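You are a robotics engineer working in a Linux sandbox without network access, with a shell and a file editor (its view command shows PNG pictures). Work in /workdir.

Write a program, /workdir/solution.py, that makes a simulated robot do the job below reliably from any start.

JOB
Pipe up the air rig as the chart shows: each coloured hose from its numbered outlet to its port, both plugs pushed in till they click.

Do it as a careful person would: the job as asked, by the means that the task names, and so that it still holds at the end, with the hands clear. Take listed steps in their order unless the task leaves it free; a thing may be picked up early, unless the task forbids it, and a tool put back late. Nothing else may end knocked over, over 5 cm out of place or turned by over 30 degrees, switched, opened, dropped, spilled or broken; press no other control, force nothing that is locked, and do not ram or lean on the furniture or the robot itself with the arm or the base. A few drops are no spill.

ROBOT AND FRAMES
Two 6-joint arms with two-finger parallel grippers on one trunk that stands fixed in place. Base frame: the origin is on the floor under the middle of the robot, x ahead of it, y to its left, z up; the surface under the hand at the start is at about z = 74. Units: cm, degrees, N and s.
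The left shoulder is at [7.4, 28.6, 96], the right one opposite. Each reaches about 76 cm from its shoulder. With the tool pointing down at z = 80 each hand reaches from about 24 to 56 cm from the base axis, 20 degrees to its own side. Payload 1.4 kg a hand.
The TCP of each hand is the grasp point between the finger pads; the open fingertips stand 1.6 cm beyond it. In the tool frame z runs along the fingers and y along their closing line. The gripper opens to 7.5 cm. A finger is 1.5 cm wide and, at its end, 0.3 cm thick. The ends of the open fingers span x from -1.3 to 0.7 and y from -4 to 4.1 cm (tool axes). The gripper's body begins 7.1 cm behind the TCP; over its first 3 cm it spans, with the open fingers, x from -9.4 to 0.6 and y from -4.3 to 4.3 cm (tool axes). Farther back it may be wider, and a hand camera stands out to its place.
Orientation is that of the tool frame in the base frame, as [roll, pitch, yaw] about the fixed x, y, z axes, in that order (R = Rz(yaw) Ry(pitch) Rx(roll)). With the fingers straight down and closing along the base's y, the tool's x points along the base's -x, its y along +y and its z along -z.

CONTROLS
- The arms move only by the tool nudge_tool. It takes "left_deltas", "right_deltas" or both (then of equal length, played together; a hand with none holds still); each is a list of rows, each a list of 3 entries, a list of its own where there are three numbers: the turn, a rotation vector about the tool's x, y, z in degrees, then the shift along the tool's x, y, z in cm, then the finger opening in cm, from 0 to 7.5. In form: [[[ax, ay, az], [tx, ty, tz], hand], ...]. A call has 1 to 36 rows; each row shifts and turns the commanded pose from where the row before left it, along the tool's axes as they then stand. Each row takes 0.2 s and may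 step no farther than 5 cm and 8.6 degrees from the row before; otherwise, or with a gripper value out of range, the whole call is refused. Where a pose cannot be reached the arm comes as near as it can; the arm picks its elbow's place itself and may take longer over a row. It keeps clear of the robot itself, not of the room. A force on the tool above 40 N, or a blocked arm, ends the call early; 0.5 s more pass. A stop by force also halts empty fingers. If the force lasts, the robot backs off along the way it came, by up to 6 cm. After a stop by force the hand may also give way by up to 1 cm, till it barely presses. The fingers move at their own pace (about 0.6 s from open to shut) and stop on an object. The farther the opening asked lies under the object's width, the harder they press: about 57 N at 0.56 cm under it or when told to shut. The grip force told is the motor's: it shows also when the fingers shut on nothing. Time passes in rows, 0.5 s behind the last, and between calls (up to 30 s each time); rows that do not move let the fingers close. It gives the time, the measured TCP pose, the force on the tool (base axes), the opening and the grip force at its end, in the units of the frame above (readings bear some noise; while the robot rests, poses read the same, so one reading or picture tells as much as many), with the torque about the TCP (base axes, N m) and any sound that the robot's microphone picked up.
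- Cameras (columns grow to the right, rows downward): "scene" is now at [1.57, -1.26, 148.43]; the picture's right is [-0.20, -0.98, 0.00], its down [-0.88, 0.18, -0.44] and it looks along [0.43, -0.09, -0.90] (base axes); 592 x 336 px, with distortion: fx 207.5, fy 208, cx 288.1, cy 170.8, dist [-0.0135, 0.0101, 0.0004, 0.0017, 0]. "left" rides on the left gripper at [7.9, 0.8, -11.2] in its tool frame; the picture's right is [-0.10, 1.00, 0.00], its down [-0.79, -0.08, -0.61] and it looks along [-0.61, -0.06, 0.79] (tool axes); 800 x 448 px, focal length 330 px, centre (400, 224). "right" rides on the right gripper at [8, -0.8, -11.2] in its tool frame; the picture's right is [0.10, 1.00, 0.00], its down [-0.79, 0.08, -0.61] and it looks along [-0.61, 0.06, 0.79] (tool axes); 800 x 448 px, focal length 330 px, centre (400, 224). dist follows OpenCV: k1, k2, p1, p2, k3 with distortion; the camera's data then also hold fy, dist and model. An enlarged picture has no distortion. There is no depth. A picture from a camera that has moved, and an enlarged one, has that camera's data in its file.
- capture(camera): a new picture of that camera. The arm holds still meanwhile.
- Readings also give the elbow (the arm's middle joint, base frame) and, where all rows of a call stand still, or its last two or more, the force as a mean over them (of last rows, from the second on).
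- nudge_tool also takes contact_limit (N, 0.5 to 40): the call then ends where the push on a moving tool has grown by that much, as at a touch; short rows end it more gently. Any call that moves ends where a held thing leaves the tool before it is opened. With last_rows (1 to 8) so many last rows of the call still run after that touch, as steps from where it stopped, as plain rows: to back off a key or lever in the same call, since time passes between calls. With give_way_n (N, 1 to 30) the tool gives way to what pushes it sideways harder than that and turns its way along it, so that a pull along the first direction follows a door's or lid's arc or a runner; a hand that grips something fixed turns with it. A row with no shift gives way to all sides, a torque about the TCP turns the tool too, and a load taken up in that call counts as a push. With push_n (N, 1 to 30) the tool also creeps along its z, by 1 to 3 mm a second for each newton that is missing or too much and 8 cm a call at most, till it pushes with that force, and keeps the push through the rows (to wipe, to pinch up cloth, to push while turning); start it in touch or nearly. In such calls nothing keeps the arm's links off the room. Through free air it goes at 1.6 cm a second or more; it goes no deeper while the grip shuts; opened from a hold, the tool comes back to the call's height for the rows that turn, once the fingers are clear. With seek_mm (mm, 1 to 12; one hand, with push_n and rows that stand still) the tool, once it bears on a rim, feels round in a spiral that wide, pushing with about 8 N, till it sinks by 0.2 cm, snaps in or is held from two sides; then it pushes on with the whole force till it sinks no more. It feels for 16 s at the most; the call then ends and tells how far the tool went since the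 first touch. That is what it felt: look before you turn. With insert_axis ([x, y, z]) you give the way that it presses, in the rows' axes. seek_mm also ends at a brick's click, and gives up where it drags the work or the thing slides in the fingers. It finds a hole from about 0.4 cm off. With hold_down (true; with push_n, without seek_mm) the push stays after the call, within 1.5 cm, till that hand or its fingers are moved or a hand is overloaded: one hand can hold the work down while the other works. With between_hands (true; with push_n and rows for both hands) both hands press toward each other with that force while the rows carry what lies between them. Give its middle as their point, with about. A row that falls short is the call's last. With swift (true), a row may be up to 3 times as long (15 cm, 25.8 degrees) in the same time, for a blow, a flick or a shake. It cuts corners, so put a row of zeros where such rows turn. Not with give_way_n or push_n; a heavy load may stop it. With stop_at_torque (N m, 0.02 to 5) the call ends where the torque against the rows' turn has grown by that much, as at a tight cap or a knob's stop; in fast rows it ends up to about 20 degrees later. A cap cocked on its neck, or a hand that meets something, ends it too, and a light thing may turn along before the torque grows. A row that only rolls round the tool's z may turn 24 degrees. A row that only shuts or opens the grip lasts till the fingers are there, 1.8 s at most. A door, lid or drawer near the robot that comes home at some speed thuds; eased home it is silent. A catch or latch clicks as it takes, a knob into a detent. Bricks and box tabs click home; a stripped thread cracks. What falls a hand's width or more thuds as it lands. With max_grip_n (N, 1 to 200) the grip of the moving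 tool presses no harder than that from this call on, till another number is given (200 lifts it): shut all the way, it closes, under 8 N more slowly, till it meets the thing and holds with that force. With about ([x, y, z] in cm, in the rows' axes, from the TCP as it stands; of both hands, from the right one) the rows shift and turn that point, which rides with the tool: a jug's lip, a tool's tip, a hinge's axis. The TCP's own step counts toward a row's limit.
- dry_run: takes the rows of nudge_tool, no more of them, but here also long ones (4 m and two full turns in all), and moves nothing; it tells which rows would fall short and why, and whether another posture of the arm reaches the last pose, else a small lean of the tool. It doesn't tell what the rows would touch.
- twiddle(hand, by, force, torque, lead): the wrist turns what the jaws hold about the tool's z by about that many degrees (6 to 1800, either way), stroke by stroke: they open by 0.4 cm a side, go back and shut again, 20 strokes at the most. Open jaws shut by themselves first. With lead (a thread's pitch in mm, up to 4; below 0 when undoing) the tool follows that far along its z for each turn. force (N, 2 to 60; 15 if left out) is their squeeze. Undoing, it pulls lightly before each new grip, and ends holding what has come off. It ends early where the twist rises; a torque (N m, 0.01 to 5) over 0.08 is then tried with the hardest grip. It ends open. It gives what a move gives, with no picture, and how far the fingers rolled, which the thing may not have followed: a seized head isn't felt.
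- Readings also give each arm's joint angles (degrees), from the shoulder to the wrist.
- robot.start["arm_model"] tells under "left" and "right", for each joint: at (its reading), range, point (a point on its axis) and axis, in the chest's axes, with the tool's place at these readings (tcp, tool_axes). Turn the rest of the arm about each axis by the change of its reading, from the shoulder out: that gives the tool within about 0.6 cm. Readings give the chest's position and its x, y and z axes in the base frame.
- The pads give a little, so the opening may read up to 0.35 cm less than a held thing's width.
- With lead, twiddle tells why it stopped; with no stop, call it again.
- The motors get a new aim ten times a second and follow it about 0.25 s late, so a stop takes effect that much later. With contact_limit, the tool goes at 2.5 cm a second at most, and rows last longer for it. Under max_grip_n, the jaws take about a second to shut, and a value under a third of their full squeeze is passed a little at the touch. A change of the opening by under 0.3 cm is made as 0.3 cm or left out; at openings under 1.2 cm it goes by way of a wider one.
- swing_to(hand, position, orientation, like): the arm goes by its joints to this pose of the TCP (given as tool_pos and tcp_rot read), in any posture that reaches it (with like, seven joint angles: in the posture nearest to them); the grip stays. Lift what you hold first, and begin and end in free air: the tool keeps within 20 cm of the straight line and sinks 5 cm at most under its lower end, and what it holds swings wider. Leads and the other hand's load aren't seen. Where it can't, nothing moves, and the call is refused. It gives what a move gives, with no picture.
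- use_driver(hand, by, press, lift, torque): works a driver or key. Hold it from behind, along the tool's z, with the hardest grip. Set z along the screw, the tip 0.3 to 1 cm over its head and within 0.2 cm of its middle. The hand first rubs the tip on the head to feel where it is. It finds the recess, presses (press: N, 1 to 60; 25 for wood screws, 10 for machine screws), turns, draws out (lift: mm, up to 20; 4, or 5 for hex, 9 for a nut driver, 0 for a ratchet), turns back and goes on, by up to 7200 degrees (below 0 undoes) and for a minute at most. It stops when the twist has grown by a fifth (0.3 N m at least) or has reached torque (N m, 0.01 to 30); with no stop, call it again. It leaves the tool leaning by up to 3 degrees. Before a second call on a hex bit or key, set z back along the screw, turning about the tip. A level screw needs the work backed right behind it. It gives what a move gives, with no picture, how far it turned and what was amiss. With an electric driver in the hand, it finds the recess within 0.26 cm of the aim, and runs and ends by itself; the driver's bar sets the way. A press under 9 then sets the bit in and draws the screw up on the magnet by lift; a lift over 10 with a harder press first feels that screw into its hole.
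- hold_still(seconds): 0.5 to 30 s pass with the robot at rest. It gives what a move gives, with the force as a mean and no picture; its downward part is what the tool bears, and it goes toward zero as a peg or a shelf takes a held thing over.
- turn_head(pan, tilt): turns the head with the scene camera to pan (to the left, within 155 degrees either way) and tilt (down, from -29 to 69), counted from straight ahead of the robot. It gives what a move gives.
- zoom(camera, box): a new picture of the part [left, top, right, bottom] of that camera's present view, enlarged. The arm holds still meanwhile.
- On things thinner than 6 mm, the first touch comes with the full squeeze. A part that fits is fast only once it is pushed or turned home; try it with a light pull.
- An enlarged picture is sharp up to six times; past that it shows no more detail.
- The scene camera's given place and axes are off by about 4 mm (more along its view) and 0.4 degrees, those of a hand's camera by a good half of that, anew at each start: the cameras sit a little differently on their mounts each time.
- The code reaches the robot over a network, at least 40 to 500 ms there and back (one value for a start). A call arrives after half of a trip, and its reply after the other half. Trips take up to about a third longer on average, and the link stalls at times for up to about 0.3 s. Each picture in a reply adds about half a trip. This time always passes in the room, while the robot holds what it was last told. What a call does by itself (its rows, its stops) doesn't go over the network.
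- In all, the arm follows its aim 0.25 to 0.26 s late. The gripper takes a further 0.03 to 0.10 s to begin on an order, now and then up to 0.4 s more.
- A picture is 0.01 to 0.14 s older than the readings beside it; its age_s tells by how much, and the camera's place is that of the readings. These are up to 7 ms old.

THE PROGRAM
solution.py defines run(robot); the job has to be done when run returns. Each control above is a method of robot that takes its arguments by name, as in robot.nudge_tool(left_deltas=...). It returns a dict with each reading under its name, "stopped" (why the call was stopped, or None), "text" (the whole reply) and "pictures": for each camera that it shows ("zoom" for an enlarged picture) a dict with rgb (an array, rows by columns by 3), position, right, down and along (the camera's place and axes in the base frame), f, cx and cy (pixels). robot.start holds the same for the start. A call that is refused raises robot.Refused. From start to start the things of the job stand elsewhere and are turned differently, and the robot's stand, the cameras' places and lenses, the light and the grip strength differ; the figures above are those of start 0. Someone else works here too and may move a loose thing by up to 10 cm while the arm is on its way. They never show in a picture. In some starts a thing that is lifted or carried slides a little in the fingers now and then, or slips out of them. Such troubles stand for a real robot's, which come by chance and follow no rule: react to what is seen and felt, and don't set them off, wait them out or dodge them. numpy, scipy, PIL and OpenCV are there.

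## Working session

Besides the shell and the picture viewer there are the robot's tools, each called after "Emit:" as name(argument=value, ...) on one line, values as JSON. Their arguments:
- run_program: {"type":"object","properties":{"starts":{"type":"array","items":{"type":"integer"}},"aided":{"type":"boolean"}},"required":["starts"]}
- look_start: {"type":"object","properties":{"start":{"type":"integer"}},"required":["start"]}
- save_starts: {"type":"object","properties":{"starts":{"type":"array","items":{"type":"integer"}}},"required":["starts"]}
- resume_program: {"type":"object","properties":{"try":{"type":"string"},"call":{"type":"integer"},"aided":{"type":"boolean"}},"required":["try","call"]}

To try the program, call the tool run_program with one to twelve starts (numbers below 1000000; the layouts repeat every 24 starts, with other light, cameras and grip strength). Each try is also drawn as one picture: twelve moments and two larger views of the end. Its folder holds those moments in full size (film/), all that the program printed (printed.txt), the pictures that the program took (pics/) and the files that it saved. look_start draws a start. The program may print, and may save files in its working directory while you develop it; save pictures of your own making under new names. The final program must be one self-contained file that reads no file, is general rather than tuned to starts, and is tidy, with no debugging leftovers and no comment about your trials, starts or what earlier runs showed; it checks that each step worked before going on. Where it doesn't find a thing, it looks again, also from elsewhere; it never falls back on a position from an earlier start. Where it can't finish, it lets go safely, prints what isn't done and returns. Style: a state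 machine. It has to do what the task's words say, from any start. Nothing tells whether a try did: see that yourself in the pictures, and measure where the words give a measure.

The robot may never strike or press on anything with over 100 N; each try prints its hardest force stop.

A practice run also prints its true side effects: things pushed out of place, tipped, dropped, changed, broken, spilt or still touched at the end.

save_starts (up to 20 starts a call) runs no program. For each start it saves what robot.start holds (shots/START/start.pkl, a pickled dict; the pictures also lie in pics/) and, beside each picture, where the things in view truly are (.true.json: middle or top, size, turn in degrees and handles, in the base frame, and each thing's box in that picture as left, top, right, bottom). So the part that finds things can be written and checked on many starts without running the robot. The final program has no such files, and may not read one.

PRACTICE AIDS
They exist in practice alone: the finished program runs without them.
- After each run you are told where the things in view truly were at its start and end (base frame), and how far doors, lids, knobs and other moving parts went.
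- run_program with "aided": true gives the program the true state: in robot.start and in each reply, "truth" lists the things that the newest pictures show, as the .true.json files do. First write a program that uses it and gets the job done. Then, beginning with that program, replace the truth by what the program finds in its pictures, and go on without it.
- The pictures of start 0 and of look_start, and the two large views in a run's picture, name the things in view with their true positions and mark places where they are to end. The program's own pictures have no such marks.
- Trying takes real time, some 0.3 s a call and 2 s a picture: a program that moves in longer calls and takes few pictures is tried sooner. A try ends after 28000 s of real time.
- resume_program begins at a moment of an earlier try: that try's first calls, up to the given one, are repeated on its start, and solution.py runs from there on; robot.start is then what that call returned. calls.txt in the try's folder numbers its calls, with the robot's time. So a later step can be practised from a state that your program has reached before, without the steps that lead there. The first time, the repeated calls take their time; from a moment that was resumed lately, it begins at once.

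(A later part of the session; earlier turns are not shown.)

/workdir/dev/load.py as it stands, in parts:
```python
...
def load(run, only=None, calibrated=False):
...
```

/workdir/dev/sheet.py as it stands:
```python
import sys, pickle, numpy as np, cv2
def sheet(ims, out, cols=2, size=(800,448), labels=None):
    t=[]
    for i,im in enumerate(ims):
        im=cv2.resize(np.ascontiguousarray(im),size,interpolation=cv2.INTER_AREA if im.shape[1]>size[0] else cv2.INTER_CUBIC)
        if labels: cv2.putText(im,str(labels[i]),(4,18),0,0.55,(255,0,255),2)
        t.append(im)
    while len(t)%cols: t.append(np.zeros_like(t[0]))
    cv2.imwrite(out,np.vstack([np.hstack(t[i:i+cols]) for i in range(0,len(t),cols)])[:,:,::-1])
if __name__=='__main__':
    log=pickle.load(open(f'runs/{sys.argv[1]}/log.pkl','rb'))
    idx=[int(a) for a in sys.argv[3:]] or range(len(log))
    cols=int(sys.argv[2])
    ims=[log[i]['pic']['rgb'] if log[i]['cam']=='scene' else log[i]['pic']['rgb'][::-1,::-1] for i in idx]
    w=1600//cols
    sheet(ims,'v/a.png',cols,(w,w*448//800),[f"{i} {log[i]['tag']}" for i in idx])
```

```bash
cd /workdir && cat > dev/t_pl.py <<'E'
import pickle,sys,numpy as np
np.set_printoptions(precision=2,suppress=True,linewidth=220)
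d=pickle.load(open(f'/workdir/runs/{sys.argv[1]}/log.pkl','rb'))
a,b=int(sys.argv[2]),int(sys.argv[3])
for p in d['plays']:
    if a<=p['n']<=b:
        s=p['side'];r=p['reply']
        print(p['n'],s[0],p['tag'][:6],'q',p['q'],'c-q',None if p['cmd'] is None else p['cmd']-p['q'],r[s+'_tool_pos'],r[s+'_wrist_force'],(p['stop'] or '')[:80])
E
python dev/t_pl.py 022_start2 905 960
```

```text
906 l survey q [  3.24  -7.95 120.05  64.91  93.23   2.1 ] c-q [-0.7  -0.88  1.52  0.22 -0.53 -1.22] [26.17, 29.61, 94.3] [4.9, -1.9, 1.7] 
908 l survey q [-16.4   38.67  58.27  74.32  91.47 -18.11] c-q [ 0.16  1.04  0.62  0.18 -0.19  0.27] [46.8, 43.82, 95.29] [-12.4, -2.9, -5.2] 
910 l survey q [-32.75  -6.77 115.81  63.69  90.1  -33.58] c-q [-0.62  0.09  0.93 -0.03 -0.17 -1.35] [24.39, 44.66, 95.62] [3.5, 0.4, 2.0] 
911 r survey q [-3.63 37.82 63.79 77.77 89.96 -5.78] c-q [ 0.5   2.01 -4.13  1.29 -0.49  0.02] [45.15, -33.1, 93.74] [-11.2, 0.7, -3.2] 
913 r survey q [ 22.29  -2.34 116.63  65.75  89.64  20.46] c-q [ 0.16 -0.34 -0.27 -0.89 -0.17 -0.64] [25.31, -20.27, 93.77] [3.8, 1.0, 0.9] 
915 r survey q [27.07 24.31 85.16 70.18 89.64 25.18] c-q [ 0.16  1.1  -2.87  0.66 -0.17 -0.58] [35.49, -12.74, 93.53] [-6.7, -4.7, -3.4] 
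917 r take_p q [ 56.47  52.68  74.52  35.15 112.66  48.96] c-q [ 0.16  0.89 -1.12 -0.94  0.85 -0.79] [36.62, 10.48, 78.21] [-0.1, -1.1, 2.5] 
919 r survey q [27.04 26.27 84.18 70.61 89.98 25.78] c-q [ 0.19 -0.86 -1.9   0.23 -0.5  -1.18] [35.76, -12.83, 92.79] [-1.2, 0.3, -2.4] 
921 r survey q [ 22.66  -2.23 116.77  65.86  89.77  21.43] c-q [-0.22 -0.45 -0.41 -1.   -0.3  -1.61] [25.16, -20.19, 93.68] [4.2, 2.7, 1.0] 
923 r survey q [-3.36 38.08 63.1  77.95 90.45 -4.91] c-q [ 0.22  1.75 -3.45  1.1  -0.98 -0.85] [45.34, -33.0, 93.84] [-10.3, 1.1, -3.5] 
925 r survey q [-33.09  -5.46 115.76  64.79  88.47 -34.92] c-q [ 0.69  0.31 -0.08 -0.99 -1.68 -0.02] [24.07, -44.42, 95.12] [4.9, -2.1, 1.5] 
926 l survey q [-16.4   38.97  57.61  74.54  91.11 -18.11] c-q [ 0.16  0.74  1.27 -0.04  0.17  0.26] [46.96, 43.78, 95.34] [-4.7, -1.9, -1.9] 
928 l survey q [  2.38  -7.97 120.03  65.17  92.55   0.64] c-q [ 0.16 -0.85  1.54 -0.04  0.15  0.23] [26.07, 29.9, 94.33] [4.4, 1.4, 1.8] 
930 l survey q [ 5.35 14.59 95.5  66.38 92.65  3.57] c-q [ 0.16  1.02 -0.05  0.45  0.06  0.27] [36.72, 27.58, 94.54] [-8.5, 2.4, -2.1] 
932 l survey q [34.48 30.32 73.23 73.22 92.94 32.4 ] c-q [ 0.16  0.68  0.37  0.08 -0.24  0.57] [36.67, 7.17, 94.6] [-6.7, 5.7, -3.1] 
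934 l survey q [49.67 19.54 90.24 68.58 93.08 47.52] c-q [ 0.16 -1.55  2.08 -1.02 -0.37  0.64] [26.07, 2.9, 93.99] [4.6, -3.5, 1.2] 
936 l take_p q [-32.85  -7.17 116.72  63.52  90.1  -33.81] c-q [-0.52  0.49  0.02  0.15 -0.17 -1.13] [24.04, 44.57, 95.39] [-2.5, -3.8, -2.8] 
937 r take_p q [ 56.32  52.41  74.55  34.27 111.89  46.72] c-q [ 0.16  1.1  -0.97 -1.03  0.97 -0.64] [36.81, 10.71, 78.45] [0.9, -0.9, 3.0] 
939 r take_p q [ 56.07  55.9   72.49  33.64 112.07  48.48] c-q [-0.51  1.43 -2.94 -1.01  1.93 -0.7 ] [37.5, 10.76, 76.54] [-6.2, -9.7, 2.4] 
940 r take_p q [ 56.07  55.87  72.59  32.73 112.32  48.34] c-q [-0.56  1.84 -3.26 -0.62  2.12 -1.58] [37.74, 10.97, 76.6] [-4.9, -6.3, 2.0] 
941 r take_p q [ 56.07  56.31  72.48  32.92 112.48  48.29] c-q [-0.61  1.81 -3.14  0.78  1.99 -1.58] [37.68, 10.81, 76.27] [-7.5, -8.2, 1.9] 
942 r take_p q [ 56.07  56.65  72.07  33.35 112.7   48.36] c-q [-0.11  2.17 -1.96 -2.77  1.3  -1.42] [37.57, 10.84, 76.14] [-7.2, -10.7, 5.5] 
943 r take_p q [ 56.07  56.62  72.23  33.08 112.7   47.98] c-q [-0.48  3.18 -2.46 -3.1   1.8  -1.28] [37.64, 10.79, 76.11] [-7.5, -9.1, 8.6] 
944 r take_p q [ 56.07  56.67  72.16  33.1  112.7   47.81] c-q [-0.53  3.13 -2.37 -3.15  1.81 -1.14] [37.65, 10.79, 76.1] [-5.4, -6.9, 8.5] 
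945 r take_p q [ 56.07  56.7   72.08  33.16 112.7   47.64] c-q [-0.57  3.1  -2.3  -3.2   1.81 -0.98] [37.66, 10.79, 76.11] [-8.0, -9.7, 7.2] 
946 r take_p q [ 56.07  56.93  72.    31.58 112.63  47.74] c-q None [37.85, 11.43, 76.07] [-5.1, -5.4, 7.8] 
947 r align q [ 26.    26.02 124.32   3.92 102.54  22.51] c-q [-0.09  1.01 -1.55 -0.73 -0.57 -1.39] [40.78, -15.41, 78.05] [1.3, -0.1, 2.5] 
948 r align q [ 25.86  25.97 124.29   3.41 102.34  21.65] c-q [-0.37  1.14 -3.18 -0.23 -1.01 -1.14] [40.97, -15.32, 78.13] [-5.7, -1.0, 1.6] 
949 r align q [ 25.86  26.06 123.94   3.57 101.82  21.59] c-q [ 0.48  1.19 -2.84  0.96 -0.83 -1.16] [40.99, -14.96, 78.19] [-5.3, -3.2, 1.1] 
951 r align q [ 27.26  24.29 130.2   -3.44 104.41  22.42] c-q [ 0.67 -0.89 -1.39 -0.99  0.79 -0.21] [39.87, -15.33, 77.66] [5.6, 1.9, -3.4] 
952 r align q [ 27.59  24.14 130.18  -4.44 104.8   22.33] c-q [ 0.67 -0.98 -2.58 -1.01  0.75 -0.84] [40.24, -15.03, 77.92] [1.1, -0.5, -3.9] 
954 r align q [ 27.52  23.62 129.5   -2.54 104.69  22.09] c-q [-0.47 -0.76 -2.75  0.67 -1.27 -1.1 ] [40.21, -15.2, 78.24] [-1.8, 1.8, -4.8] 
955 r align q [ 27.34  23.7  129.49  -2.54 103.8   21.95] c-q [-0.34  0.89 -2.81  0.86 -0.98 -0.98] [40.14, -15.09, 78.16] [-4.2, -1.4, 0.3] 
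957 r push q [ 27.04  24.28 129.28  -3.87 104.09  21.63] c-q [-0.43  1.42 -2.52 -1.68  0.65 -1.51] [40.74, -15.24, 78.11] [-5.8, -1.5, 2.5] 
958 r push q [ 26.65  25.   128.86  -5.03 104.19  21.11] c-q [-0.37  1.47 -2.95 -0.82  0.7  -1.36] [41.33, -15.3, 78.02] [-5.5, -0.8, 3.3] 
959 r push q [ 26.65  25.26 128.59  -4.78 104.51  20.85] c-q [-0.37  1.33 -2.72  0.77  0.38 -1.15] [41.38, -15.39, 77.95] [-6.1, -2.6, 2.4] 
960 r push q [ 26.63  25.11 128.55  -4.61 104.51  20.74] c-q [-0.35 -0.79 -2.71  0.71 -0.97 -1.06] [41.36, -15.34, 78.02] [-0.9, 1.3, -4.6] 
```

```bash
cd /workdir && python dev/t_pl.py 022_start2 0 915 | grep ' r ' | awk '{print}' | cut -c1-190 | sed -n '1,200p' | awk 'NR%1==0' | head -90
```

```text
2 r find_r q [-33.46  -5.5  115.8   65.61  87.47 -33.32] c-q [-0.71  0.8  -0.71 -1.04 -0.99 -0.71] [23.89, -43.89, 95.1] [-3.3, 5.3, -2.4] 
18 r find_r q [-12.18  21.09  87.65  60.94  87.69 -12.3 ] c-q [ 0.16  0.92 -1.23  0.83  0.24  0.46] [41.82, -38.0, 94.02] [-6.1, 1.1, -2.2] 
20 r find_r q [18.64 19.13 90.45 55.8  94.09 17.29] c-q [-0.16  0.77 -0.98  0.56  0.62  0.61] [41.7, -17.77, 94.04] [-8.6, -2.7, -1.8] 
22 r find_r q [ 33.57   3.84 109.45  62.45  92.94  33.12] c-q [ 0.2  -0.85  0.56  0.38 -0.17  0.57] [27.48, -14.01, 93.84] [4.2, 2.1, 0.1] 
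24 r find_r q [ 45.09  30.04  87.75  42.66 108.72  41.46] c-q [-0.16  0.5  -0.58 -1.    0.64 -0.09] [39.22, -0.1, 88.95] [-4.7, -5.1, -1.3] 
26 r find_r q [ 16.93   2.06 131.51  16.04  83.51 -14.13] c-q [-0.12 -0.91  0.67 -0.81 -0.32 -0.44] [37.67, -19.68, 86.96] [5.5, 2.0, 0.0] 
28 r find_r q [ 50.44  37.01  79.23  50.38 111.42  59.97] c-q [ 0.16  0.82 -0.42  0.35  0.77  0.58] [37.14, 3.91, 87.51] [-4.2, -6.4, -1.6] 
30 r find_r q [ 37.77  17.64 120.46  17.12 107.54  31.48] c-q [-0.16 -1.51  1.02 -1.07 -0.17 -0.57] [37.34, -9.33, 83.64] [4.2, 3.0, -1.8] 
32 r survey q [27.39 24.32 83.16 70.27 90.   25.31] c-q [-0.16  1.09 -0.88  0.58 -0.53 -0.71] [36.22, -12.27, 94.26] [-6.8, -3.5, -2.5] 
34 r survey q [ 22.61  -1.63 115.45  65.38  89.69  20.12] c-q [-0.16 -1.05  0.91 -0.52 -0.22 -0.31] [25.98, -20.05, 93.92] [5.0, 3.0, 1.3] 
36 r survey q [-3.29 38.89 60.62 78.28 89.72 -5.31] c-q [ 0.16  0.94 -0.97  0.77 -0.25 -0.45] [46.18, -32.66, 94.25] [-8.2, 0.9, -3.1] 
38 r survey q [-32.25  -3.82 114.53  64.41  87.21 -34.31] c-q [-0.16 -1.34  1.16 -0.61 -0.43 -0.63] [25.15, -44.1, 94.96] [4.7, -3.4, 1.9] 
72 r survey q [-3.29 38.92 60.32 78.65 89.13 -6.21] c-q [ 0.16  0.91 -0.67  0.4   0.34  0.45] [46.16, -32.46, 94.36] [-10.2, 0.5, -3.1] 
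74 r survey q [ 22.19  -1.57 115.41  64.87  88.92  19.14] c-q [ 0.26 -1.11  0.95 -0.01  0.56  0.68] [26.16, -19.91, 93.91] [4.2, 0.8, 1.4] 
76 r survey q [27.07 24.39 83.23 70.36 89.1  24.22] c-q [ 0.16  1.02 -0.95  0.49  0.38  0.38] [36.12, -12.28, 94.24] [-5.8, -4.1, -1.9] 
78 r take_p q [-32.2   -5.25 115.95  64.41  87.22 -34.2 ] c-q [-0.2   0.1  -0.27 -0.61 -0.44 -0.73] [24.62, -43.71, 94.91] [-1.2, 2.7, -0.8] 
104 r survey q [-3.29 38.64 60.66 78.47 89.3  -5.96] c-q [ 0.16  1.19 -1.01  0.59  0.17  0.2 ] [46.11, -32.46, 94.41] [-10.6, 1.5, -4.1] 
106 r survey q [ 22.26  -2.05 115.63  65.35  88.95  19.2 ] c-q [ 0.19 -0.63  0.73 -0.5   0.53  0.61] [25.88, -20.0, 94.03] [4.6, 1.3, 1.5] 
108 r survey q [27.07 24.35 83.38 70.25 89.09 24.03] c-q [ 0.16  1.06 -1.09  0.59  0.38  0.57] [36.13, -12.35, 94.2] [-3.4, -2.8, -1.3] 
110 r take_p q [-32.24  -5.41 115.89  64.4   87.02 -34.6 ] c-q [-0.16  0.26 -0.21 -0.61 -0.24 -0.33] [24.63, -43.78, 94.99] [-1.8, 2.1, -0.8] 
145 r survey q [-3.29 38.96 60.23 79.16 89.3  -5.95] c-q [ 0.16  0.87 -0.58 -0.11  0.17  0.19] [45.97, -32.56, 94.4] [-11.7, 0.5, -3.8] 
147 r survey q [ 22.19  -1.89 115.64  65.53  89.04  19.34] c-q [ 0.26 -0.79  0.72 -0.67  0.44  0.48] [25.82, -20.07, 93.98] [2.6, 0.6, 1.3] 
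149 r survey q [27.07 24.83 82.93 70.66 89.12 24.31] c-q [ 0.16  0.58 -0.65  0.18  0.36  0.29] [36.12, -12.29, 94.12] [-6.0, -4.2, -2.0] 
151 r take_p q [-32.45  -5.61 116.26  64.31  87.42 -34.75] c-q [ 0.04  0.46 -0.58 -0.52 -0.64 -0.18] [24.37, -43.93, 94.92] [1.1, -0.1, -0.1] 
207 r survey q [-3.34 37.46 63.6  77.38 89.3  -5.89] c-q [ 0.2   2.37 -3.95  1.68  0.17  0.13] [45.43, -32.72, 94.01] [-11.5, 0.0, -3.4] 
209 r survey q [ 22.37  -2.14 116.39  65.27  89.17  20.13] c-q [ 0.08 -0.54 -0.03 -0.41  0.31 -0.31] [25.51, -19.97, 93.77] [5.5, 0.4, -0.4] 
211 r survey q [27.07 24.3  84.14 70.39 89.05 24.42] c-q [ 0.16  1.11 -1.86  0.46  0.43  0.18] [35.77, -12.5, 93.95] [-8.3, -4.7, -2.7] 
213 r take_p q [-32.6   -6.21 117.13  64.3   87.76 -34.43] c-q [ 0.2   1.06 -1.45 -0.51 -0.98 -0.51] [23.94, -43.82, 94.79] [-2.6, 1.6, -2.4] 
304 r survey q [-3.47 38.19 63.11 77.51 89.61 -5.73] c-q [ 0.34  1.64 -3.46  1.54 -0.13 -0.03] [45.53, -32.91, 93.73] [-6.4, -0.1, -2.5] 
306 r survey q [ 22.47  -1.79 116.27  65.39  89.57  20.73] c-q [-0.02 -0.89  0.09 -0.54 -0.09 -0.91] [25.53, -20.0, 93.69] [4.4, 1.4, 1.1] 
308 r survey q [27.07 24.64 84.4  70.16 89.43 24.96] c-q [ 0.16  0.76 -2.11  0.68  0.05 -0.36] [35.77, -12.55, 93.63] [-6.4, -4.1, -2.2] 
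310 r take_p q [-33.05  -6.13 117.06  64.46  88.21 -34.68] c-q [ 0.64  0.98 -1.38 -0.66 -1.43 -0.25] [23.73, -44.07, 94.81] [-1.5, 2.2, -1.5] 
351 r survey q [-3.75 37.94 64.25 77.07 90.06 -5.6 ] c-q [ 0.61  1.89 -4.6   1.98 -0.58 -0.16] [45.24, -33.2, 93.44] [-9.6, 0.7, -3.8] 
353 r survey q [ 22.29  -2.   117.29  65.04  89.64  20.23] c-q [ 0.16 -0.68 -0.93 -0.19 -0.17 -0.41] [25.31, -20.41, 93.36] [2.9, 0.3, 0.4] 
355 r survey q [27.07 24.91 85.14 69.69 89.64 25.22] c-q [ 0.16  0.5  -2.85  1.16 -0.17 -0.62] [35.7, -12.73, 93.16] [-4.4, -2.5, -1.3] 
357 r take_p q [-32.93  -6.27 117.32  64.16  88.86 -34.27] c-q [ 0.52  1.12 -1.64 -0.36 -2.08 -0.67] [23.66, -44.16, 94.77] [-3.7, 2.9, -3.1] 
399 r survey q [-3.56 38.18 62.99 78.09 90.06 -5.52] c-q [ 0.43  1.65 -3.34  0.96 -0.58 -0.25] [45.32, -33.07, 93.82] [-11.4, 0.0, -3.3] 
401 r survey q [ 22.4   -1.51 116.92  65.1   89.64  20.66] c-q [ 0.05 -1.17 -0.56 -0.25 -0.17 -0.85] [25.37, -20.19, 93.33] [4.6, 0.6, 0.6] 
403 r survey q [26.96 24.82 85.26 69.65 89.64 25.01] c-q [ 0.27  0.58 -2.97  1.19 -0.17 -0.41] [35.7, -12.82, 93.16] [-6.4, -3.5, -3.5] 
405 r take_p q [60.96 71.08 44.02 26.53 93.62  4.1 ] c-q [ 0.16  1.25 -1.5  -0.24 -0.17 -1.58] [37.38, 24.81, 78.06] [0.2, 0.4, 2.7] 
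407 r survey q [26.95 26.55 83.46 70.4  89.75 24.89] c-q [ 0.28 -1.14 -1.17  0.45 -0.27 -0.29] [36.13, -12.7, 92.89] [1.4, 1.1, -0.2] 
409 r survey q [ 22.67  -1.95 116.94  65.54  89.83  21.43] c-q [-0.22 -0.73 -0.58 -0.69 -0.36 -1.61] [25.2, -20.19, 93.5] [4.5, 2.5, 2.4] 
411 r survey q [-3.42 37.81 64.07 77.26 90.46 -4.78] c-q [ 0.29  2.02 -4.42  1.8  -0.98 -0.99] [45.25, -33.03, 93.61] [-8.8, 0.6, -2.5] 
413 r survey q [-32.78  -5.51 116.25  64.22  88.68 -34.3 ] c-q [ 0.37  0.36 -0.56 -0.43 -1.9  -0.63] [24.12, -44.33, 94.93] [3.7, -1.4, 0.7] 
425 r take_p q [60.82 70.89 44.68 26.02 93.2   3.57] c-q [ 0.33  0.88 -1.05 -0.31  0.01 -1.36] [37.45, 24.7, 77.94] [0.9, 1.0, 2.7] 
427 r survey q [27.05 26.59 83.85 69.51 89.74 25.  ] c-q [ 0.17 -1.18 -1.56  1.33 -0.26 -0.4 ] [36.26, -12.55, 92.66] [6.1, 2.8, 0.7] 
429 r survey q [ 22.81  -2.08 116.96  65.33  89.84  21.87] c-q [-0.36 -0.6  -0.6  -0.48 -0.37 -2.06] [25.25, -20.08, 93.52] [2.3, 1.8, 2.3] 
431 r survey q [-3.54 37.57 64.63 77.03 90.47 -4.8 ] c-q [ 0.41  2.26 -4.98  2.02 -0.99 -0.96] [45.12, -33.11, 93.54] [-9.7, 1.9, -3.1] 
433 r survey q [-32.9   -5.67 116.46  64.59  88.59 -34.44] c-q [ 0.49  0.52 -0.78 -0.8  -1.81 -0.49] [23.89, -44.22, 94.91] [5.2, -2.6, 1.8] 
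457 r survey q [-3.73 37.72 64.33 77.12 90.05 -5.69] c-q [ 0.6   2.11 -4.68  1.94 -0.57 -0.08] [45.2, -33.19, 93.56] [-11.9, 0.5, -4.0] 
459 r survey q [ 22.29  -2.16 117.19  65.27  89.64  20.21] c-q [ 0.16 -0.52 -0.83 -0.41 -0.17 -0.4 ] [25.25, -20.37, 93.47] [1.8, 0.5, 1.0] 
461 r survey q [26.88 24.56 84.98 70.15 89.64 24.73] c-q [ 0.35  0.85 -2.7   0.69 -0.17 -0.13] [35.65, -12.89, 93.45] [-7.6, -4.3, -2.4] 
463 r take_h q [-32.79  -6.23 117.72  63.97  88.67 -34.24] c-q [ 0.39  1.08 -2.04 -0.17 -1.89 -0.69] [23.63, -44.01, 94.58] [-1.8, 3.0, -3.6] 
490 r survey q [-3.52 38.01 63.76 77.09 90.12 -5.68] c-q [ 0.39  1.82 -4.11  1.97 -0.64 -0.09] [45.44, -33.08, 93.58] [-4.4, 1.0, -1.1] 
492 r survey q [ 22.29  -1.91 117.04  65.16  89.64  20.73] c-q [ 0.16 -0.77 -0.68 -0.31 -0.17 -0.91] [25.33, -20.25, 93.43] [4.6, 0.9, 0.7] 
494 r survey q [26.99 24.13 85.72 69.62 89.64 24.94] c-q [ 0.24  1.27 -3.43  1.22 -0.17 -0.34] [35.53, -12.86, 93.38] [-7.3, -4.1, -3.1] 
496 r take_p q [-32.68  -6.1  117.55  64.09  88.72 -34.34] c-q [ 0.28  0.95 -1.86 -0.3  -1.94 -0.6 ] [23.67, -44.01, 94.61] [-0.6, 1.3, -2.2] 
566 r survey q [-3.73 37.87 63.6  77.59 90.03 -5.79] c-q [ 0.6   1.95 -3.95  1.47 -0.56  0.02] [45.29, -33.2, 93.76] [-5.7, 0.0, -0.5] 
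568 r survey q [ 22.29  -1.86 116.65  65.51  89.64  20.19] c-q [ 0.16 -0.82 -0.29 -0.66 -0.17 -0.37] [25.4, -20.32, 93.58] [3.8, 0.7, 0.3] 
570 r survey q [26.67 24.32 85.43 69.72 89.64 24.81] c-q [ 0.56  1.09 -3.14  1.12 -0.17 -0.21] [35.7, -13.0, 93.39] [-4.5, -3.2, -2.3] 
572 r take_h q [-32.88  -5.84 117.16  64.39  88.83 -34.35] c-q [ 0.48  0.69 -1.47 -0.6  -2.05 -0.59] [23.65, -44.13, 94.69] [-0.5, 1.3, -2.1] 
600 r survey q [-3.82 37.83 64.15 77.39 89.96 -5.77] c-q [ 0.69  2.   -4.5   1.66 -0.49  0.01] [45.15, -33.23, 93.57] [-7.6, 0.3, -3.2] 
602 r survey q [ 22.26  -2.35 117.22  65.31  89.64  20.11] c-q [ 0.19 -0.33 -0.86 -0.45 -0.17 -0.29] [25.26, -20.44, 93.53] [3.8, 0.1, 1.0] 
604 r survey q [26.97 24.3  85.56 69.7  89.64 25.12] c-q [ 0.26  1.1  -3.27  1.15 -0.17 -0.52] [35.56, -12.83, 93.35] [-5.7, -4.3, -2.4] 
606 r take_h q [-32.81  -6.22 117.87  64.04  88.68 -34.46] c-q [ 0.4   1.07 -2.18 -0.24 -1.9  -0.47] [23.54, -43.98, 94.52] [-2.1, 2.0, -3.7] 
620 r survey q [-3.74 37.98 63.98 77.31 89.95 -5.9 ] c-q [ 0.61  1.85 -4.33  1.74 -0.48  0.13] [45.25, -33.19, 93.53] [-7.9, -0.3, -2.1] 
622 r survey q [ 22.29  -1.63 116.51  65.54  89.64  20.44] c-q [ 0.16 -1.05 -0.15 -0.69 -0.17 -0.63] [25.44, -20.28, 93.55] [4.3, 0.7, 1.2] 
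624 r survey q [26.99 24.58 85.04 69.93 89.64 24.93] c-q [ 0.24  0.82 -2.75  0.91 -0.17 -0.33] [35.67, -12.78, 93.4] [-7.0, -5.1, -2.7] 
626 r take_h q [-33.06  -6.6  117.5   64.21  88.64 -34.49] c-q [ 0.65  1.45 -1.82 -0.41 -1.86 -0.45] [23.58, -44.11, 94.81] [-0.5, 0.8, -1.4] 
653 r survey q [-3.58 37.6  64.1  77.46 90.15 -5.64] c-q [ 0.45  2.23 -4.45  1.59 -0.67 -0.13] [45.16, -33.11, 93.75] [-11.4, 0.6, -3.3] 
655 r survey q [ 22.29  -1.93 116.8   65.15  89.64  20.36] c-q [ 0.16 -0.75 -0.44 -0.29 -0.17 -0.54] [25.51, -20.35, 93.52] [3.3, 0.5, 1.7] 
657 r survey q [27.07 24.48 85.13 69.9  89.64 25.02] c-q [ 0.16  0.93 -2.84  0.94 -0.17 -0.42] [35.61, -12.72, 93.42] [-6.2, -4.3, -2.3] 
659 r take_p q [-32.62  -6.55 117.28  64.39  88.82 -34.06] c-q [ 0.22  1.4  -1.6  -0.59 -2.04 -0.88] [23.68, -44.0, 94.89] [-4.7, 3.6, -2.6] 
701 r survey q [-3.73 37.87 63.96 77.53 90.16 -5.89] c-q [ 0.6   1.96 -4.31  1.53 -0.69  0.13] [45.17, -33.24, 93.63] [-8.8, -0.2, -3.2] 
703 r survey q [ 22.24  -2.23 117.02  65.23  89.64  20.28] c-q [ 0.21 -0.45 -0.66 -0.37 -0.17 -0.46] [25.4, -20.43, 93.55] [4.9, 0.3, 0.3] 
705 r survey q [26.81 24.66 85.16 69.69 89.64 24.75] c-q [ 0.42  0.74 -2.87  1.16 -0.17 -0.15] [35.78, -12.9, 93.29] [-7.4, -3.8, -2.4] 
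707 r take_p q [-32.86  -6.25 117.07  64.28  88.64 -34.49] c-q [ 0.45  1.1  -1.39 -0.49 -1.86 -0.45] [23.77, -44.14, 94.86] [-0.8, 1.9, -1.8] 
735 r survey q [-3.75 37.66 64.44 77.15 90.15 -5.91] c-q [ 0.62  2.17 -4.79  1.9  -0.68  0.15] [45.14, -33.25, 93.56] [-9.6, 0.3, -3.3] 
737 r survey q [ 22.28  -1.82 116.91  65.24  89.64  20.32] c-q [ 0.17 -0.86 -0.55 -0.39 -0.17 -0.5 ] [25.42, -20.4, 93.45] [2.9, 0.6, 1.0] 
739 r survey q [26.82 24.48 85.31 69.72 89.64 24.76] c-q [ 0.41  0.93 -3.03  1.12 -0.17 -0.16] [35.71, -12.93, 93.34] [-6.9, -4.0, -3.1] 
741 r take_h q [-33.03  -5.83 117.34  64.08  88.47 -34.68] c-q [ 0.63  0.68 -1.66 -0.28 -1.69 -0.25] [23.71, -44.14, 94.59] [-1.1, 1.9, -2.7] 
755 r survey q [-3.72 38.39 63.46 77.73 89.98 -5.87] c-q [ 0.58  1.44 -3.81  1.32 -0.51  0.11] [45.27, -33.18, 93.49] [-10.6, 0.5, -4.0] 
757 r survey q [ 22.13  -1.8  116.74  65.64  89.64  20.17] c-q [ 0.32 -0.88 -0.38 -0.79 -0.17 -0.35] [25.35, -20.44, 93.54] [3.3, -0.1, 0.5] 
759 r survey q [27.03 24.5  84.94 70.12 89.64 24.78] c-q [ 0.2   0.91 -2.65  0.72 -0.17 -0.18] [35.63, -12.78, 93.5] [-9.0, -4.4, -2.7] 
761 r take_h q [-33.2   -6.05 117.2   64.4   88.68 -34.86] c-q [ 0.8   0.9  -1.52 -0.6  -1.89 -0.08] [23.58, -44.22, 94.74] [-0.7, 1.7, -1.7] 
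789 r survey q [-3.74 37.7  64.48 77.1  89.85 -5.89] c-q [ 0.6   2.13 -4.83  1.96 -0.38  0.13] [45.15, -33.15, 93.51] [-9.8, 0.7, -3.6] 
791 r survey q [ 22.29  -1.98 116.82  65.61  89.64  20.24] c-q [ 0.16 -0.7  -0.46 -0.75 -0.17 -0.43] [25.26, -20.3, 93.57] [5.0, 0.9, 1.9] 
793 r survey q [27.03 24.74 84.64 70.31 89.53 25.08] c-q [ 0.2   0.66 -2.35  0.53 -0.06 -0.48] [35.65, -12.69, 93.49] [-4.2, -1.6, -1.4] 
795 r take_h q [-32.93  -6.15 116.84  64.63  88.68 -34.37] c-q [ 0.52  1.   -1.16 -0.84 -1.9  -0.56] [23.71, -44.14, 94.93] [-0.9, 1.6, -1.3] 
823 r survey q [-3.69 37.77 63.66 77.74 90.04 -5.75] c-q [ 0.56  2.06 -4.01  1.32 -0.57 -0.01] [45.21, -33.17, 93.82] [-11.6, 0.0, -3.6] 
```

```bash
cd /workdir && python dev/t_pl.py 022_start2 0 915 | grep ' l survey' | grep -E '\[4[67]\.[0-9]+, 4' | cut -c1-190; python - <<'E'
import pickle,glob
for f in sorted(glob.glob('/workdir/runs/022_*/log.pkl')):
    d=pickle.load(open(f,'rb'))
    print(f)
    for p in d['plays']:
        if p['stop']: print('  ',p['n'],p['side'],p['tag'],p['stop'][:300],p['heard'])
E
```

```text
39 l survey q [-16.25  38.85  59.89  73.89  91.11 -18.07] c-q [ 0.02  0.85 -1.01  0.61  0.17  0.23] [46.48, 43.37, 94.44] [-8.0, -1.5, -4.0] 
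69 l survey q [-16.4   38.79  59.28  74.28  91.29 -18.3 ] c-q [ 0.16  0.92 -0.39  0.21 -0.01  0.46] [46.45, 43.71, 94.77] [-12.1, -3.1, -4.6] 
101 l survey q [-16.38  38.71  59.54  74.3   91.36 -18.2 ] c-q [ 0.14  1.   -0.65  0.2  -0.08  0.36] [46.37, 43.62, 94.72] [-12.4, -2.6, -4.0] 
142 l survey q [-16.4   37.44  60.72  73.35  91.4  -17.76] c-q [ 0.16  2.27 -1.84  1.15 -0.12 -0.08] [46.27, 43.8, 95.1] [-8.2, -1.5, -2.7] 
204 l survey q [-16.45  37.7   60.34  72.98  91.23 -18.13] c-q [ 0.21  2.01 -1.46  1.52  0.05  0.29] [46.55, 43.92, 95.07] [-11.9, -3.4, -3.6] 
301 l survey q [-16.45  38.02  60.09  73.52  91.29 -18.05] c-q [ 0.21  1.69 -1.21  0.98 -0.01  0.21] [46.41, 43.9, 94.96] [-10.2, -2.7, -2.7] 
348 l survey q [-16.4   38.15  59.79  73.44  91.4  -18.15] c-q [ 0.16  1.56 -0.9   1.06 -0.12  0.3 ] [46.59, 43.84, 95.0] [-10.0, -2.6, -3.4] 
396 l survey q [-16.4   37.7   60.51  72.97  91.33 -18.23] c-q [ 0.16  2.   -1.63  1.53 -0.05  0.38] [46.51, 43.87, 95.0] [-6.7, -0.5, -2.5] 
414 l survey q [-16.46  38.26  59.99  73.28  91.11 -18.25] c-q [ 0.22  1.45 -1.1   1.22  0.17  0.41] [46.57, 43.86, 94.82] [-8.2, -1.8, -3.2] 
434 l survey q [-16.4   37.84  60.48  73.14  91.11 -18.16] c-q [ 0.16  1.86 -1.59  1.36  0.17  0.31] [46.51, 43.65, 94.9] [-9.6, -2.9, -3.1] 
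454 l survey q [-16.4   37.74  60.92  72.84  91.33 -18.2 ] c-q [ 0.16  1.97 -2.03  1.66 -0.05  0.36] [46.42, 43.81, 94.8] [-10.9, -1.4, -3.1] 
487 l survey q [-16.4   38.13  59.62  73.59  91.5  -18.12] c-q [ 0.16  1.58 -0.74  0.91 -0.22  0.28] [46.56, 43.92, 95.09] [-11.1, -2.2, -4.4] 
563 l survey q [-16.4   38.54  59.29  73.52  91.49 -18.21] c-q [ 0.16  1.17 -0.4   0.98 -0.21  0.37] [46.71, 43.96, 94.94] [-6.7, -2.4, -3.6] 
597 l survey q [-16.4   38.17  59.08  73.97  91.26 -18.06] c-q [ 0.16  1.54 -0.2   0.53  0.02  0.22] [46.66, 43.75, 95.29] [-12.3, -3.9, -4.4] 
617 l survey q [-16.37  38.44  58.79  74.17  91.32 -18.05] c-q [ 0.14  1.27  0.09  0.33 -0.04  0.21] [46.7, 43.69, 95.22] [-10.9, -1.6, -4.4] 
650 l survey q [-16.4   38.54  58.89  73.91  91.49 -18.21] c-q [ 0.16  1.16 -0.    0.59 -0.21  0.37] [46.72, 43.88, 95.11] [-10.1, -2.8, -3.9] 
698 l survey q [-16.4   38.96  58.33  74.08  91.39 -18.22] c-q [ 0.16  0.75  0.56  0.41 -0.11  0.38] [46.85, 43.9, 95.05] [-7.3, -1.6, -2.8] 
732 l survey q [-16.4   38.02  59.27  74.18  91.44 -18.1 ] c-q [ 0.16  1.69 -0.38  0.32 -0.16  0.26] [46.51, 43.71, 95.32] [-10.9, -2.8, -4.0] 
752 l survey q [-16.35  38.92  58.26  74.25  91.53 -18.13] c-q [ 0.11  0.78  0.62  0.25 -0.25  0.29] [46.84, 43.78, 95.11] [-10.8, -3.3, -4.2] 
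786 l survey q [-16.4   39.05  57.5   74.74  91.36 -18.19] c-q [ 0.16  0.66  1.39 -0.24 -0.09  0.35] [46.84, 44.02, 95.35] [-12.7, -2.7, -5.1] 
820 l survey q [-16.4   39.19  58.14  74.24  91.47 -18.13] c-q [ 0.16  0.52  0.75  0.26 -0.19  0.29] [46.87, 43.84, 94.97] [-9.2, -2.2, -4.1] 
840 l survey q [-16.23  39.14  58.3   74.1   91.58 -18.02] c-q [-0.01  0.57  0.58  0.4  -0.3   0.17] [46.91, 43.71, 94.94] [-9.4, -2.0, -3.8] 
874 l survey q [-16.39  39.41  57.58  74.68  91.49 -18.18] c-q [ 0.15  0.3   1.31 -0.18 -0.21  0.34] [46.9, 43.82, 95.06] [-8.8, -2.1, -2.3] 
908 l survey q [-16.4   38.67  58.27  74.32  91.47 -18.11] c-q [ 0.16  1.04  0.62  0.18 -0.19  0.27] [46.8, 43.82, 95.29] [-12.4, -2.9, -5.2] 
/workdir/runs/022_start0/log.pkl
   90 left lay stopped in row 3 (left hand): the force on the tool passed its limit at 40 N (the readings are from after the stop); the commanded pose is now the measured one []
   383 left push stopped in row 11 (left hand): the arm was blocked; the commanded pose is now the measured one []
   385 left push stopped in row 11 (left hand): the arm was blocked; the commanded pose is now the measured one ['heard: snap']
/workdir/runs/022_start13/log.pkl
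   133 left push stopped in row 11 (left hand): the arm was blocked; the commanded pose is now the measured one ['heard: snap']
   181 left push stopped in row 11 (left hand): the arm was blocked; the commanded pose is now the measured one ['heard: snap']
   229 left push stopped in row 11 (left hand): the arm was blocked; the commanded pose is now the measured one ['heard: snap']
   384 left push stopped in row 11 (left hand): the arm was blocked; the commanded pose is now the measured one ['heard: snap']
   434 left push stopped in row 11 (left hand): the arm was blocked; the commanded pose is now the measured one []
   507 left push stopped in row 11 (left hand): the arm was blocked; the commanded pose is now the measured one ['heard: snap']
   561 left align stopped in row 6 (left hand): the force on the tool passed its limit at 40 N (the readings are from after the stop); the commanded pose is now the measured one []
   700 left push stopped in row 11 (left hand): the arm was blocked; the commanded pose is now the measured one []
   702 left push stopped in row 10 (left hand): the arm was blocked; the commanded pose is now the measured one []
   723 left push stopped in row 11 (left hand): the arm was blocked; the commanded pose is now the measured one []
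   725 left push stopped in row 10 (left hand): the arm was blocked; the commanded pose is now the measured one []
   744 left push stopped in row 11 (left hand): the arm was blocked; the commanded pose is now the measured one []
   746 left push stopped in row 11 (left hand): the arm was blocked; the commanded pose is now the measured one []
   748 left push stopped in row 10 (left hand): the arm was blocked; the commanded pose is now the measured one []
/workdir/runs/022_start15/log.pkl
   138 left push stopped in row 11 (left hand): the arm was blocked; the commanded pose is now the measured one ['heard: snap']
   205 left push stopped in row 11 (left hand): the arm was blocked; the commanded pose is now the measured one ['heard: snap']
   258 left push stopped in row 11 (left hand): the arm was blocked; the commanded pose is now the measured one []
   260 left push stopped in row 10 (left hand): the arm was blocked; the commanded pose is now the measured one []
   264 left align stopped in row 5 (left hand): the force on the tool passed its limit at 41 N (the readings are from after the stop); the commanded pose is now the measured one []
   314 left push stopped in row 7 (left hand): the arm was blocked; the commanded pose is now the measured one []
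/workdir/runs/022_start2/log.pkl
   129 left push stopped in row 11 (left hand): the arm was blocked; the commanded pose is now the measured one ['heard: snap']
   191 left push stopped in row 11 (left hand): the arm was blocked; the commanded pose is now the measured one ['heard: snap']
   237 left push stopped in row 7 (left hand): the arm was blocked; the commanded pose is now the measured one []
   335 left push stopped in row 11 (left hand): the arm was blocked; the commanded pose is now the measured one ['heard: snap']
   1088 right push stopped in row 11 (right hand): the arm was blocked; the commanded pose is now the measured one []
```

```bash
cd /workdir && python dev/t_pl.py 022_start0 78 96 | cut -c1-200; head -12 runs/022_start0/printed.txt; python dev/t_pl.py 022_start13 548 566 | cut -c1-200; grep -n -A6 'call 5[3-7]' runs/022_start13/printed.txt | cut -c1-200
```

```text
78 r survey q [39.98 36.59 64.14 75.42 90.09 38.88] c-q [-0.19  1.18 -1.43  0.72  0.17 -0.64] [35.69, -1.41, 94.31] [-7.5, -5.7, -3.5] 
80 r take_p q [-33.66  -7.22 117.58  62.58  87.71 -34.72] c-q [-0.37  0.4  -0.75 -0.1  -0.27 -0.75] [24.24, -44.33, 94.91] [-3.1, 4.1, -1.9] 
81 l take_p q [ 38.9   22.29 127.69   0.43  91.07   1.6 ] c-q [ 0.16  1.09  0.32 -0.99  0.34  0.24] [35.27, 6.54, 79.14] [0.5, 0.5, 2.9] 
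83 l take_p q [ 39.11  25.98 128.31  -3.55  91.58   2.59] c-q [ 0.54  0.95  0.34 -1.18  0.94  0.31] [35.24, 6.5, 77.14] [0.7, 1.8, 3.6] 
84 l take_p q [ 39.38  26.17 128.16  -4.26  92.09   2.72] c-q [ 0.35  1.17 -0.73 -1.29  0.62  0.19] [35.48, 6.26, 77.19] [-4.1, 5.3, 2.2] 
85 l take_p q [ 39.26  28.62 128.29  -6.68  91.65   2.6 ] c-q [-0.27  0.95  0.5  -1.15 -0.44 -0.36] [35.56, 6.29, 75.94] [0.8, -0.3, 4.5] 
86 l take_p q [ 39.22  28.93 128.5   -7.6   91.65   2.65] c-q [-0.46  1.06  0.58 -1.    0.81 -0.41] [35.69, 6.3, 75.79] [0.0, -1.0, 2.7] 
87 l take_p q [ 39.22  28.98 128.45  -7.48  91.68   2.68] c-q [-0.46  1.16  0.64 -1.12  0.91 -0.44] [35.68, 6.32, 75.77] [-0.8, 0.6, 4.0] 
88 l take_p q [ 39.21  28.97 128.51  -7.64  91.68   2.64] c-q None [35.71, 6.33, 75.77] [-1.9, -0.2, 2.8] 
89 l lay q [  9.93   8.08 149.56  -6.92  95.13   8.6 ] c-q [-0.14  0.89  0.36 -1.01  0.12 -0.07] [34.27, 26.02, 78.68] [-0.4, -0.5, 3.2] 
90 l lay q [  9.93  12.8  150.54 -12.36  95.4    8.69] c-q [-0.48  3.13  0.78 -3.92  0.28 -0.3 ] [34.22, 26.07, 76.88] [-1.3, 0.2, 2.1] stopped in row 3 (left hand): the force on the tool passed its l
91 l let_go q [  9.93  12.81 150.41 -12.17  95.4    8.7 ] c-q None [34.23, 26.03, 76.89] [-0.7, 1.0, -0.4] 
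92 l let_go q [  9.93   1.2  146.01   4.35  95.4    8.72] c-q [-0.   -1.11 -0.15  0.14 -0.   -0.01] [34.22, 26.05, 81.85] [0.7, -0.8, -4.7] 
93 l survey q [19.65 21.5  87.8  70.99 90.68 19.29] c-q [ 0.24  0.42 -0.54 -0.19 -0.23  0.62] [36.25, 18.02, 94.09] [-6.9, 4.5, -3.6] 
95 l survey q [ 23.55  -0.57 114.32  67.28  90.69  23.48] c-q [ 0.16 -1.17  1.13 -0.99 -0.24  0.25] [25.69, 19.81, 94.04] [4.8, -1.4, 1.6] 
left tips True
right tips True
[47.82 -4.51 -0.28] [array([ 0.11,  0.08,  0.11, -0.02, -0.16, -0.26]), array([ 0.15, -0.25,  0.04, -0.26,  0.11,  0.04])]
#0 call 48 t 69 n=10 left black [43.52  2.72] h1 t30 o3.0 b0 -> (array([40., 24.]), 0)
  down 0.10 [-0.06 -0.07  0.05] [-5.9  3.1  4. ]
#1 call 79 t 118 n=10 left black [35.77  5.81] h-37 t30 o3.0 b0 -> (array([35., 26.]), 0)
  down 0.11 [-0.02 -0.07  0.07] [-0.8  0.6  4. ]
trouble: a move was stopped: stopped in row 3 (left hand): the force on the tool passed its limit at 40 N (the readings are from after the stop); the commanded pose is now the measured one
#2 call 109 t 168 n=10 left blue [36.44 -4.63] h13 t30 o3.0 b0 -> 1
  down 0.33 [-0.23  0.14  0.19] [-1.5 -2.1  7.6]
  held [-0.57 -0.07  1.74] pitch 2.7 score 0.52 hole [-0.   -0.09  0.13] 0.95 miss [-1.67  0.24 -0.36]
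  held [-0.56 -0.09  1.76] pitch 2.7 score 0.50 hole [-0.   -0.07  0.11] 0.95 miss [-1.83  0.16 -0.07]
548 l push q [ 35.95  50.51  78.42  27.43 106.53  31.54] c-q [ 0.7  -1.44  0.73  1.36 -1.44  0.01] [48.99, 1.72, 78.57] [6.1, -4.9, -1.7] 
549 l push q [ 35.73  51.13  76.54  27.81 106.53  30.82] c-q [-0.3   1.53 -1.37  0.27 -0.64 -0.3 ] [49.88, 1.73, 78.95] [-10.7, 7.2, 2.0] 
550 l push q [ 35.53  51.56  75.56  28.56 106.49  30.79] c-q [-0.77  1.52 -2.03 -2.3   0.38 -0.05] [50.08, 1.79, 78.99] [-13.7, 6.4, 0.7] 
551 l push q [ 35.03  52.58  73.6   28.94 106.49  30.56] c-q [ -2.13  -0.11  -2.84 -12.76   5.19  -0.06] [50.92, 1.87, 79.08] [-21.9, 7.1, 1.7] 
552 l push q [ 35.03  52.63  73.5   29.6  106.36  30.46] c-q [ 0.   -0.05  0.11 -0.66  0.13  0.1 ] [50.58, 1.75, 79.0] [-9.5, 5.0, -1.0] 
553 l push q [ 34.8   53.3   71.9   30.   106.76  29.94] c-q [ -3.93  -0.7   -5.29 -23.41   9.51   0.15] [51.36, 2.0, 79.22] [-34.2, 9.7, 2.4] 
554 l push q [ 34.8   53.62  71.74  30.26 106.62  29.84] c-q [ 0.   -0.31  0.15 -0.27  0.15  0.1 ] [51.07, 1.75, 78.97] [-9.4, 6.8, -0.1] 
555 l push q [ 34.53  53.98  70.79  30.16 106.93  29.9 ] c-q [ -4.6   -0.61  -6.5  -25.18  10.17   0.38] [51.81, 2.05, 79.18] [-36.0, 9.1, 1.1] 
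556 l push q [ 34.64  53.81  71.27  30.7  106.48  29.8 ] c-q [-0.11  0.18 -0.48 -0.54  0.45  0.1 ] [51.12, 1.77, 78.99] [-6.7, 3.8, -0.7] 
557 l push q [ 34.47  53.79  71.13  29.77 106.91  29.95] c-q [ -4.81  -0.48  -7.58 -27.06  11.2    0.27] [51.86, 2.08, 79.22] [-37.3, 9.3, 0.5] 
558 l push q [ 34.64  53.44  72.14  29.79 106.41  29.77] c-q [-0.17  0.34 -1.01 -0.03  0.51  0.18] [51.1, 1.77, 78.96] [-8.1, 3.2, -1.5] 
560 l push q [ 35.78  49.43  81.82  19.21 108.    31.47] c-q [ 1.83 -2.36  0.94  6.06 -0.53  1.23] [50.64, 1.35, 78.87] [14.9, -6.6, -8.2] 
561 l align q [ 36.42  44.96  90.82   9.61 109.34  33.62] c-q [ 0.61  4.35 -7.74 15.39 -2.66 -1.46] [50.34, 1.52, 79.57] [-4.7, 4.8, -2.6] stopped in row 6 (left hand): the force on the tool passed it
562 l let_go q [ 36.35  45.12  90.29  11.18 109.34  33.51] c-q None [50.11, 1.77, 79.43] [-4.7, 2.9, -0.5] 
563 l let_go q [ 36.35  39.77  85.06  22.37 109.34  33.44] c-q [ 0.   -1.09  1.15 -1.84 -0.    0.07] [50.11, 1.75, 85.15] [-0.2, 1.4, -2.2] 
564 l survey q [ 32.49   9.75 102.4   68.27  90.16  30.14] c-q [ 0.34 -2.19  3.31 -2.16 -0.3   0.58] [28.06, 13.54, 94.32] [3.5, -2.9, 0.0] 
566 l survey q [17.75 33.99 67.74 78.47 90.19 15.75] c-q [-0.16 -1.43  3.89 -3.29 -0.32 -0.27] [41.55, 17.55, 94.76] [-9.2, 3.0, -4.1] 
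```

```bash
cd /workdir && cat dev/maps.py; cd dev && python maps.py 022_start2 7 11 12 15 16 17 18 20 23 && python -c "
import cv2;print(cv2.imread('/workdir/v/a.png').shape)"
```

```text
import sys,glob,cv2
from sheet import sheet
run=sys.argv[1]; fs=sorted(glob.glob(f'/workdir/runs/{run}/map*.png'))
idx=[int(a) for a in sys.argv[2:]] or list(range(len(fs)))
cols=2 if len(idx)<=4 else 3 if len(idx)<=9 else 4
w=1600//cols
sheet([cv2.imread(fs[i])[110:570,60:1000,::-1] for i in idx],'/workdir/v/a.png',cols,(w,w*460//940),idx)
(780, 1599, 3)
```

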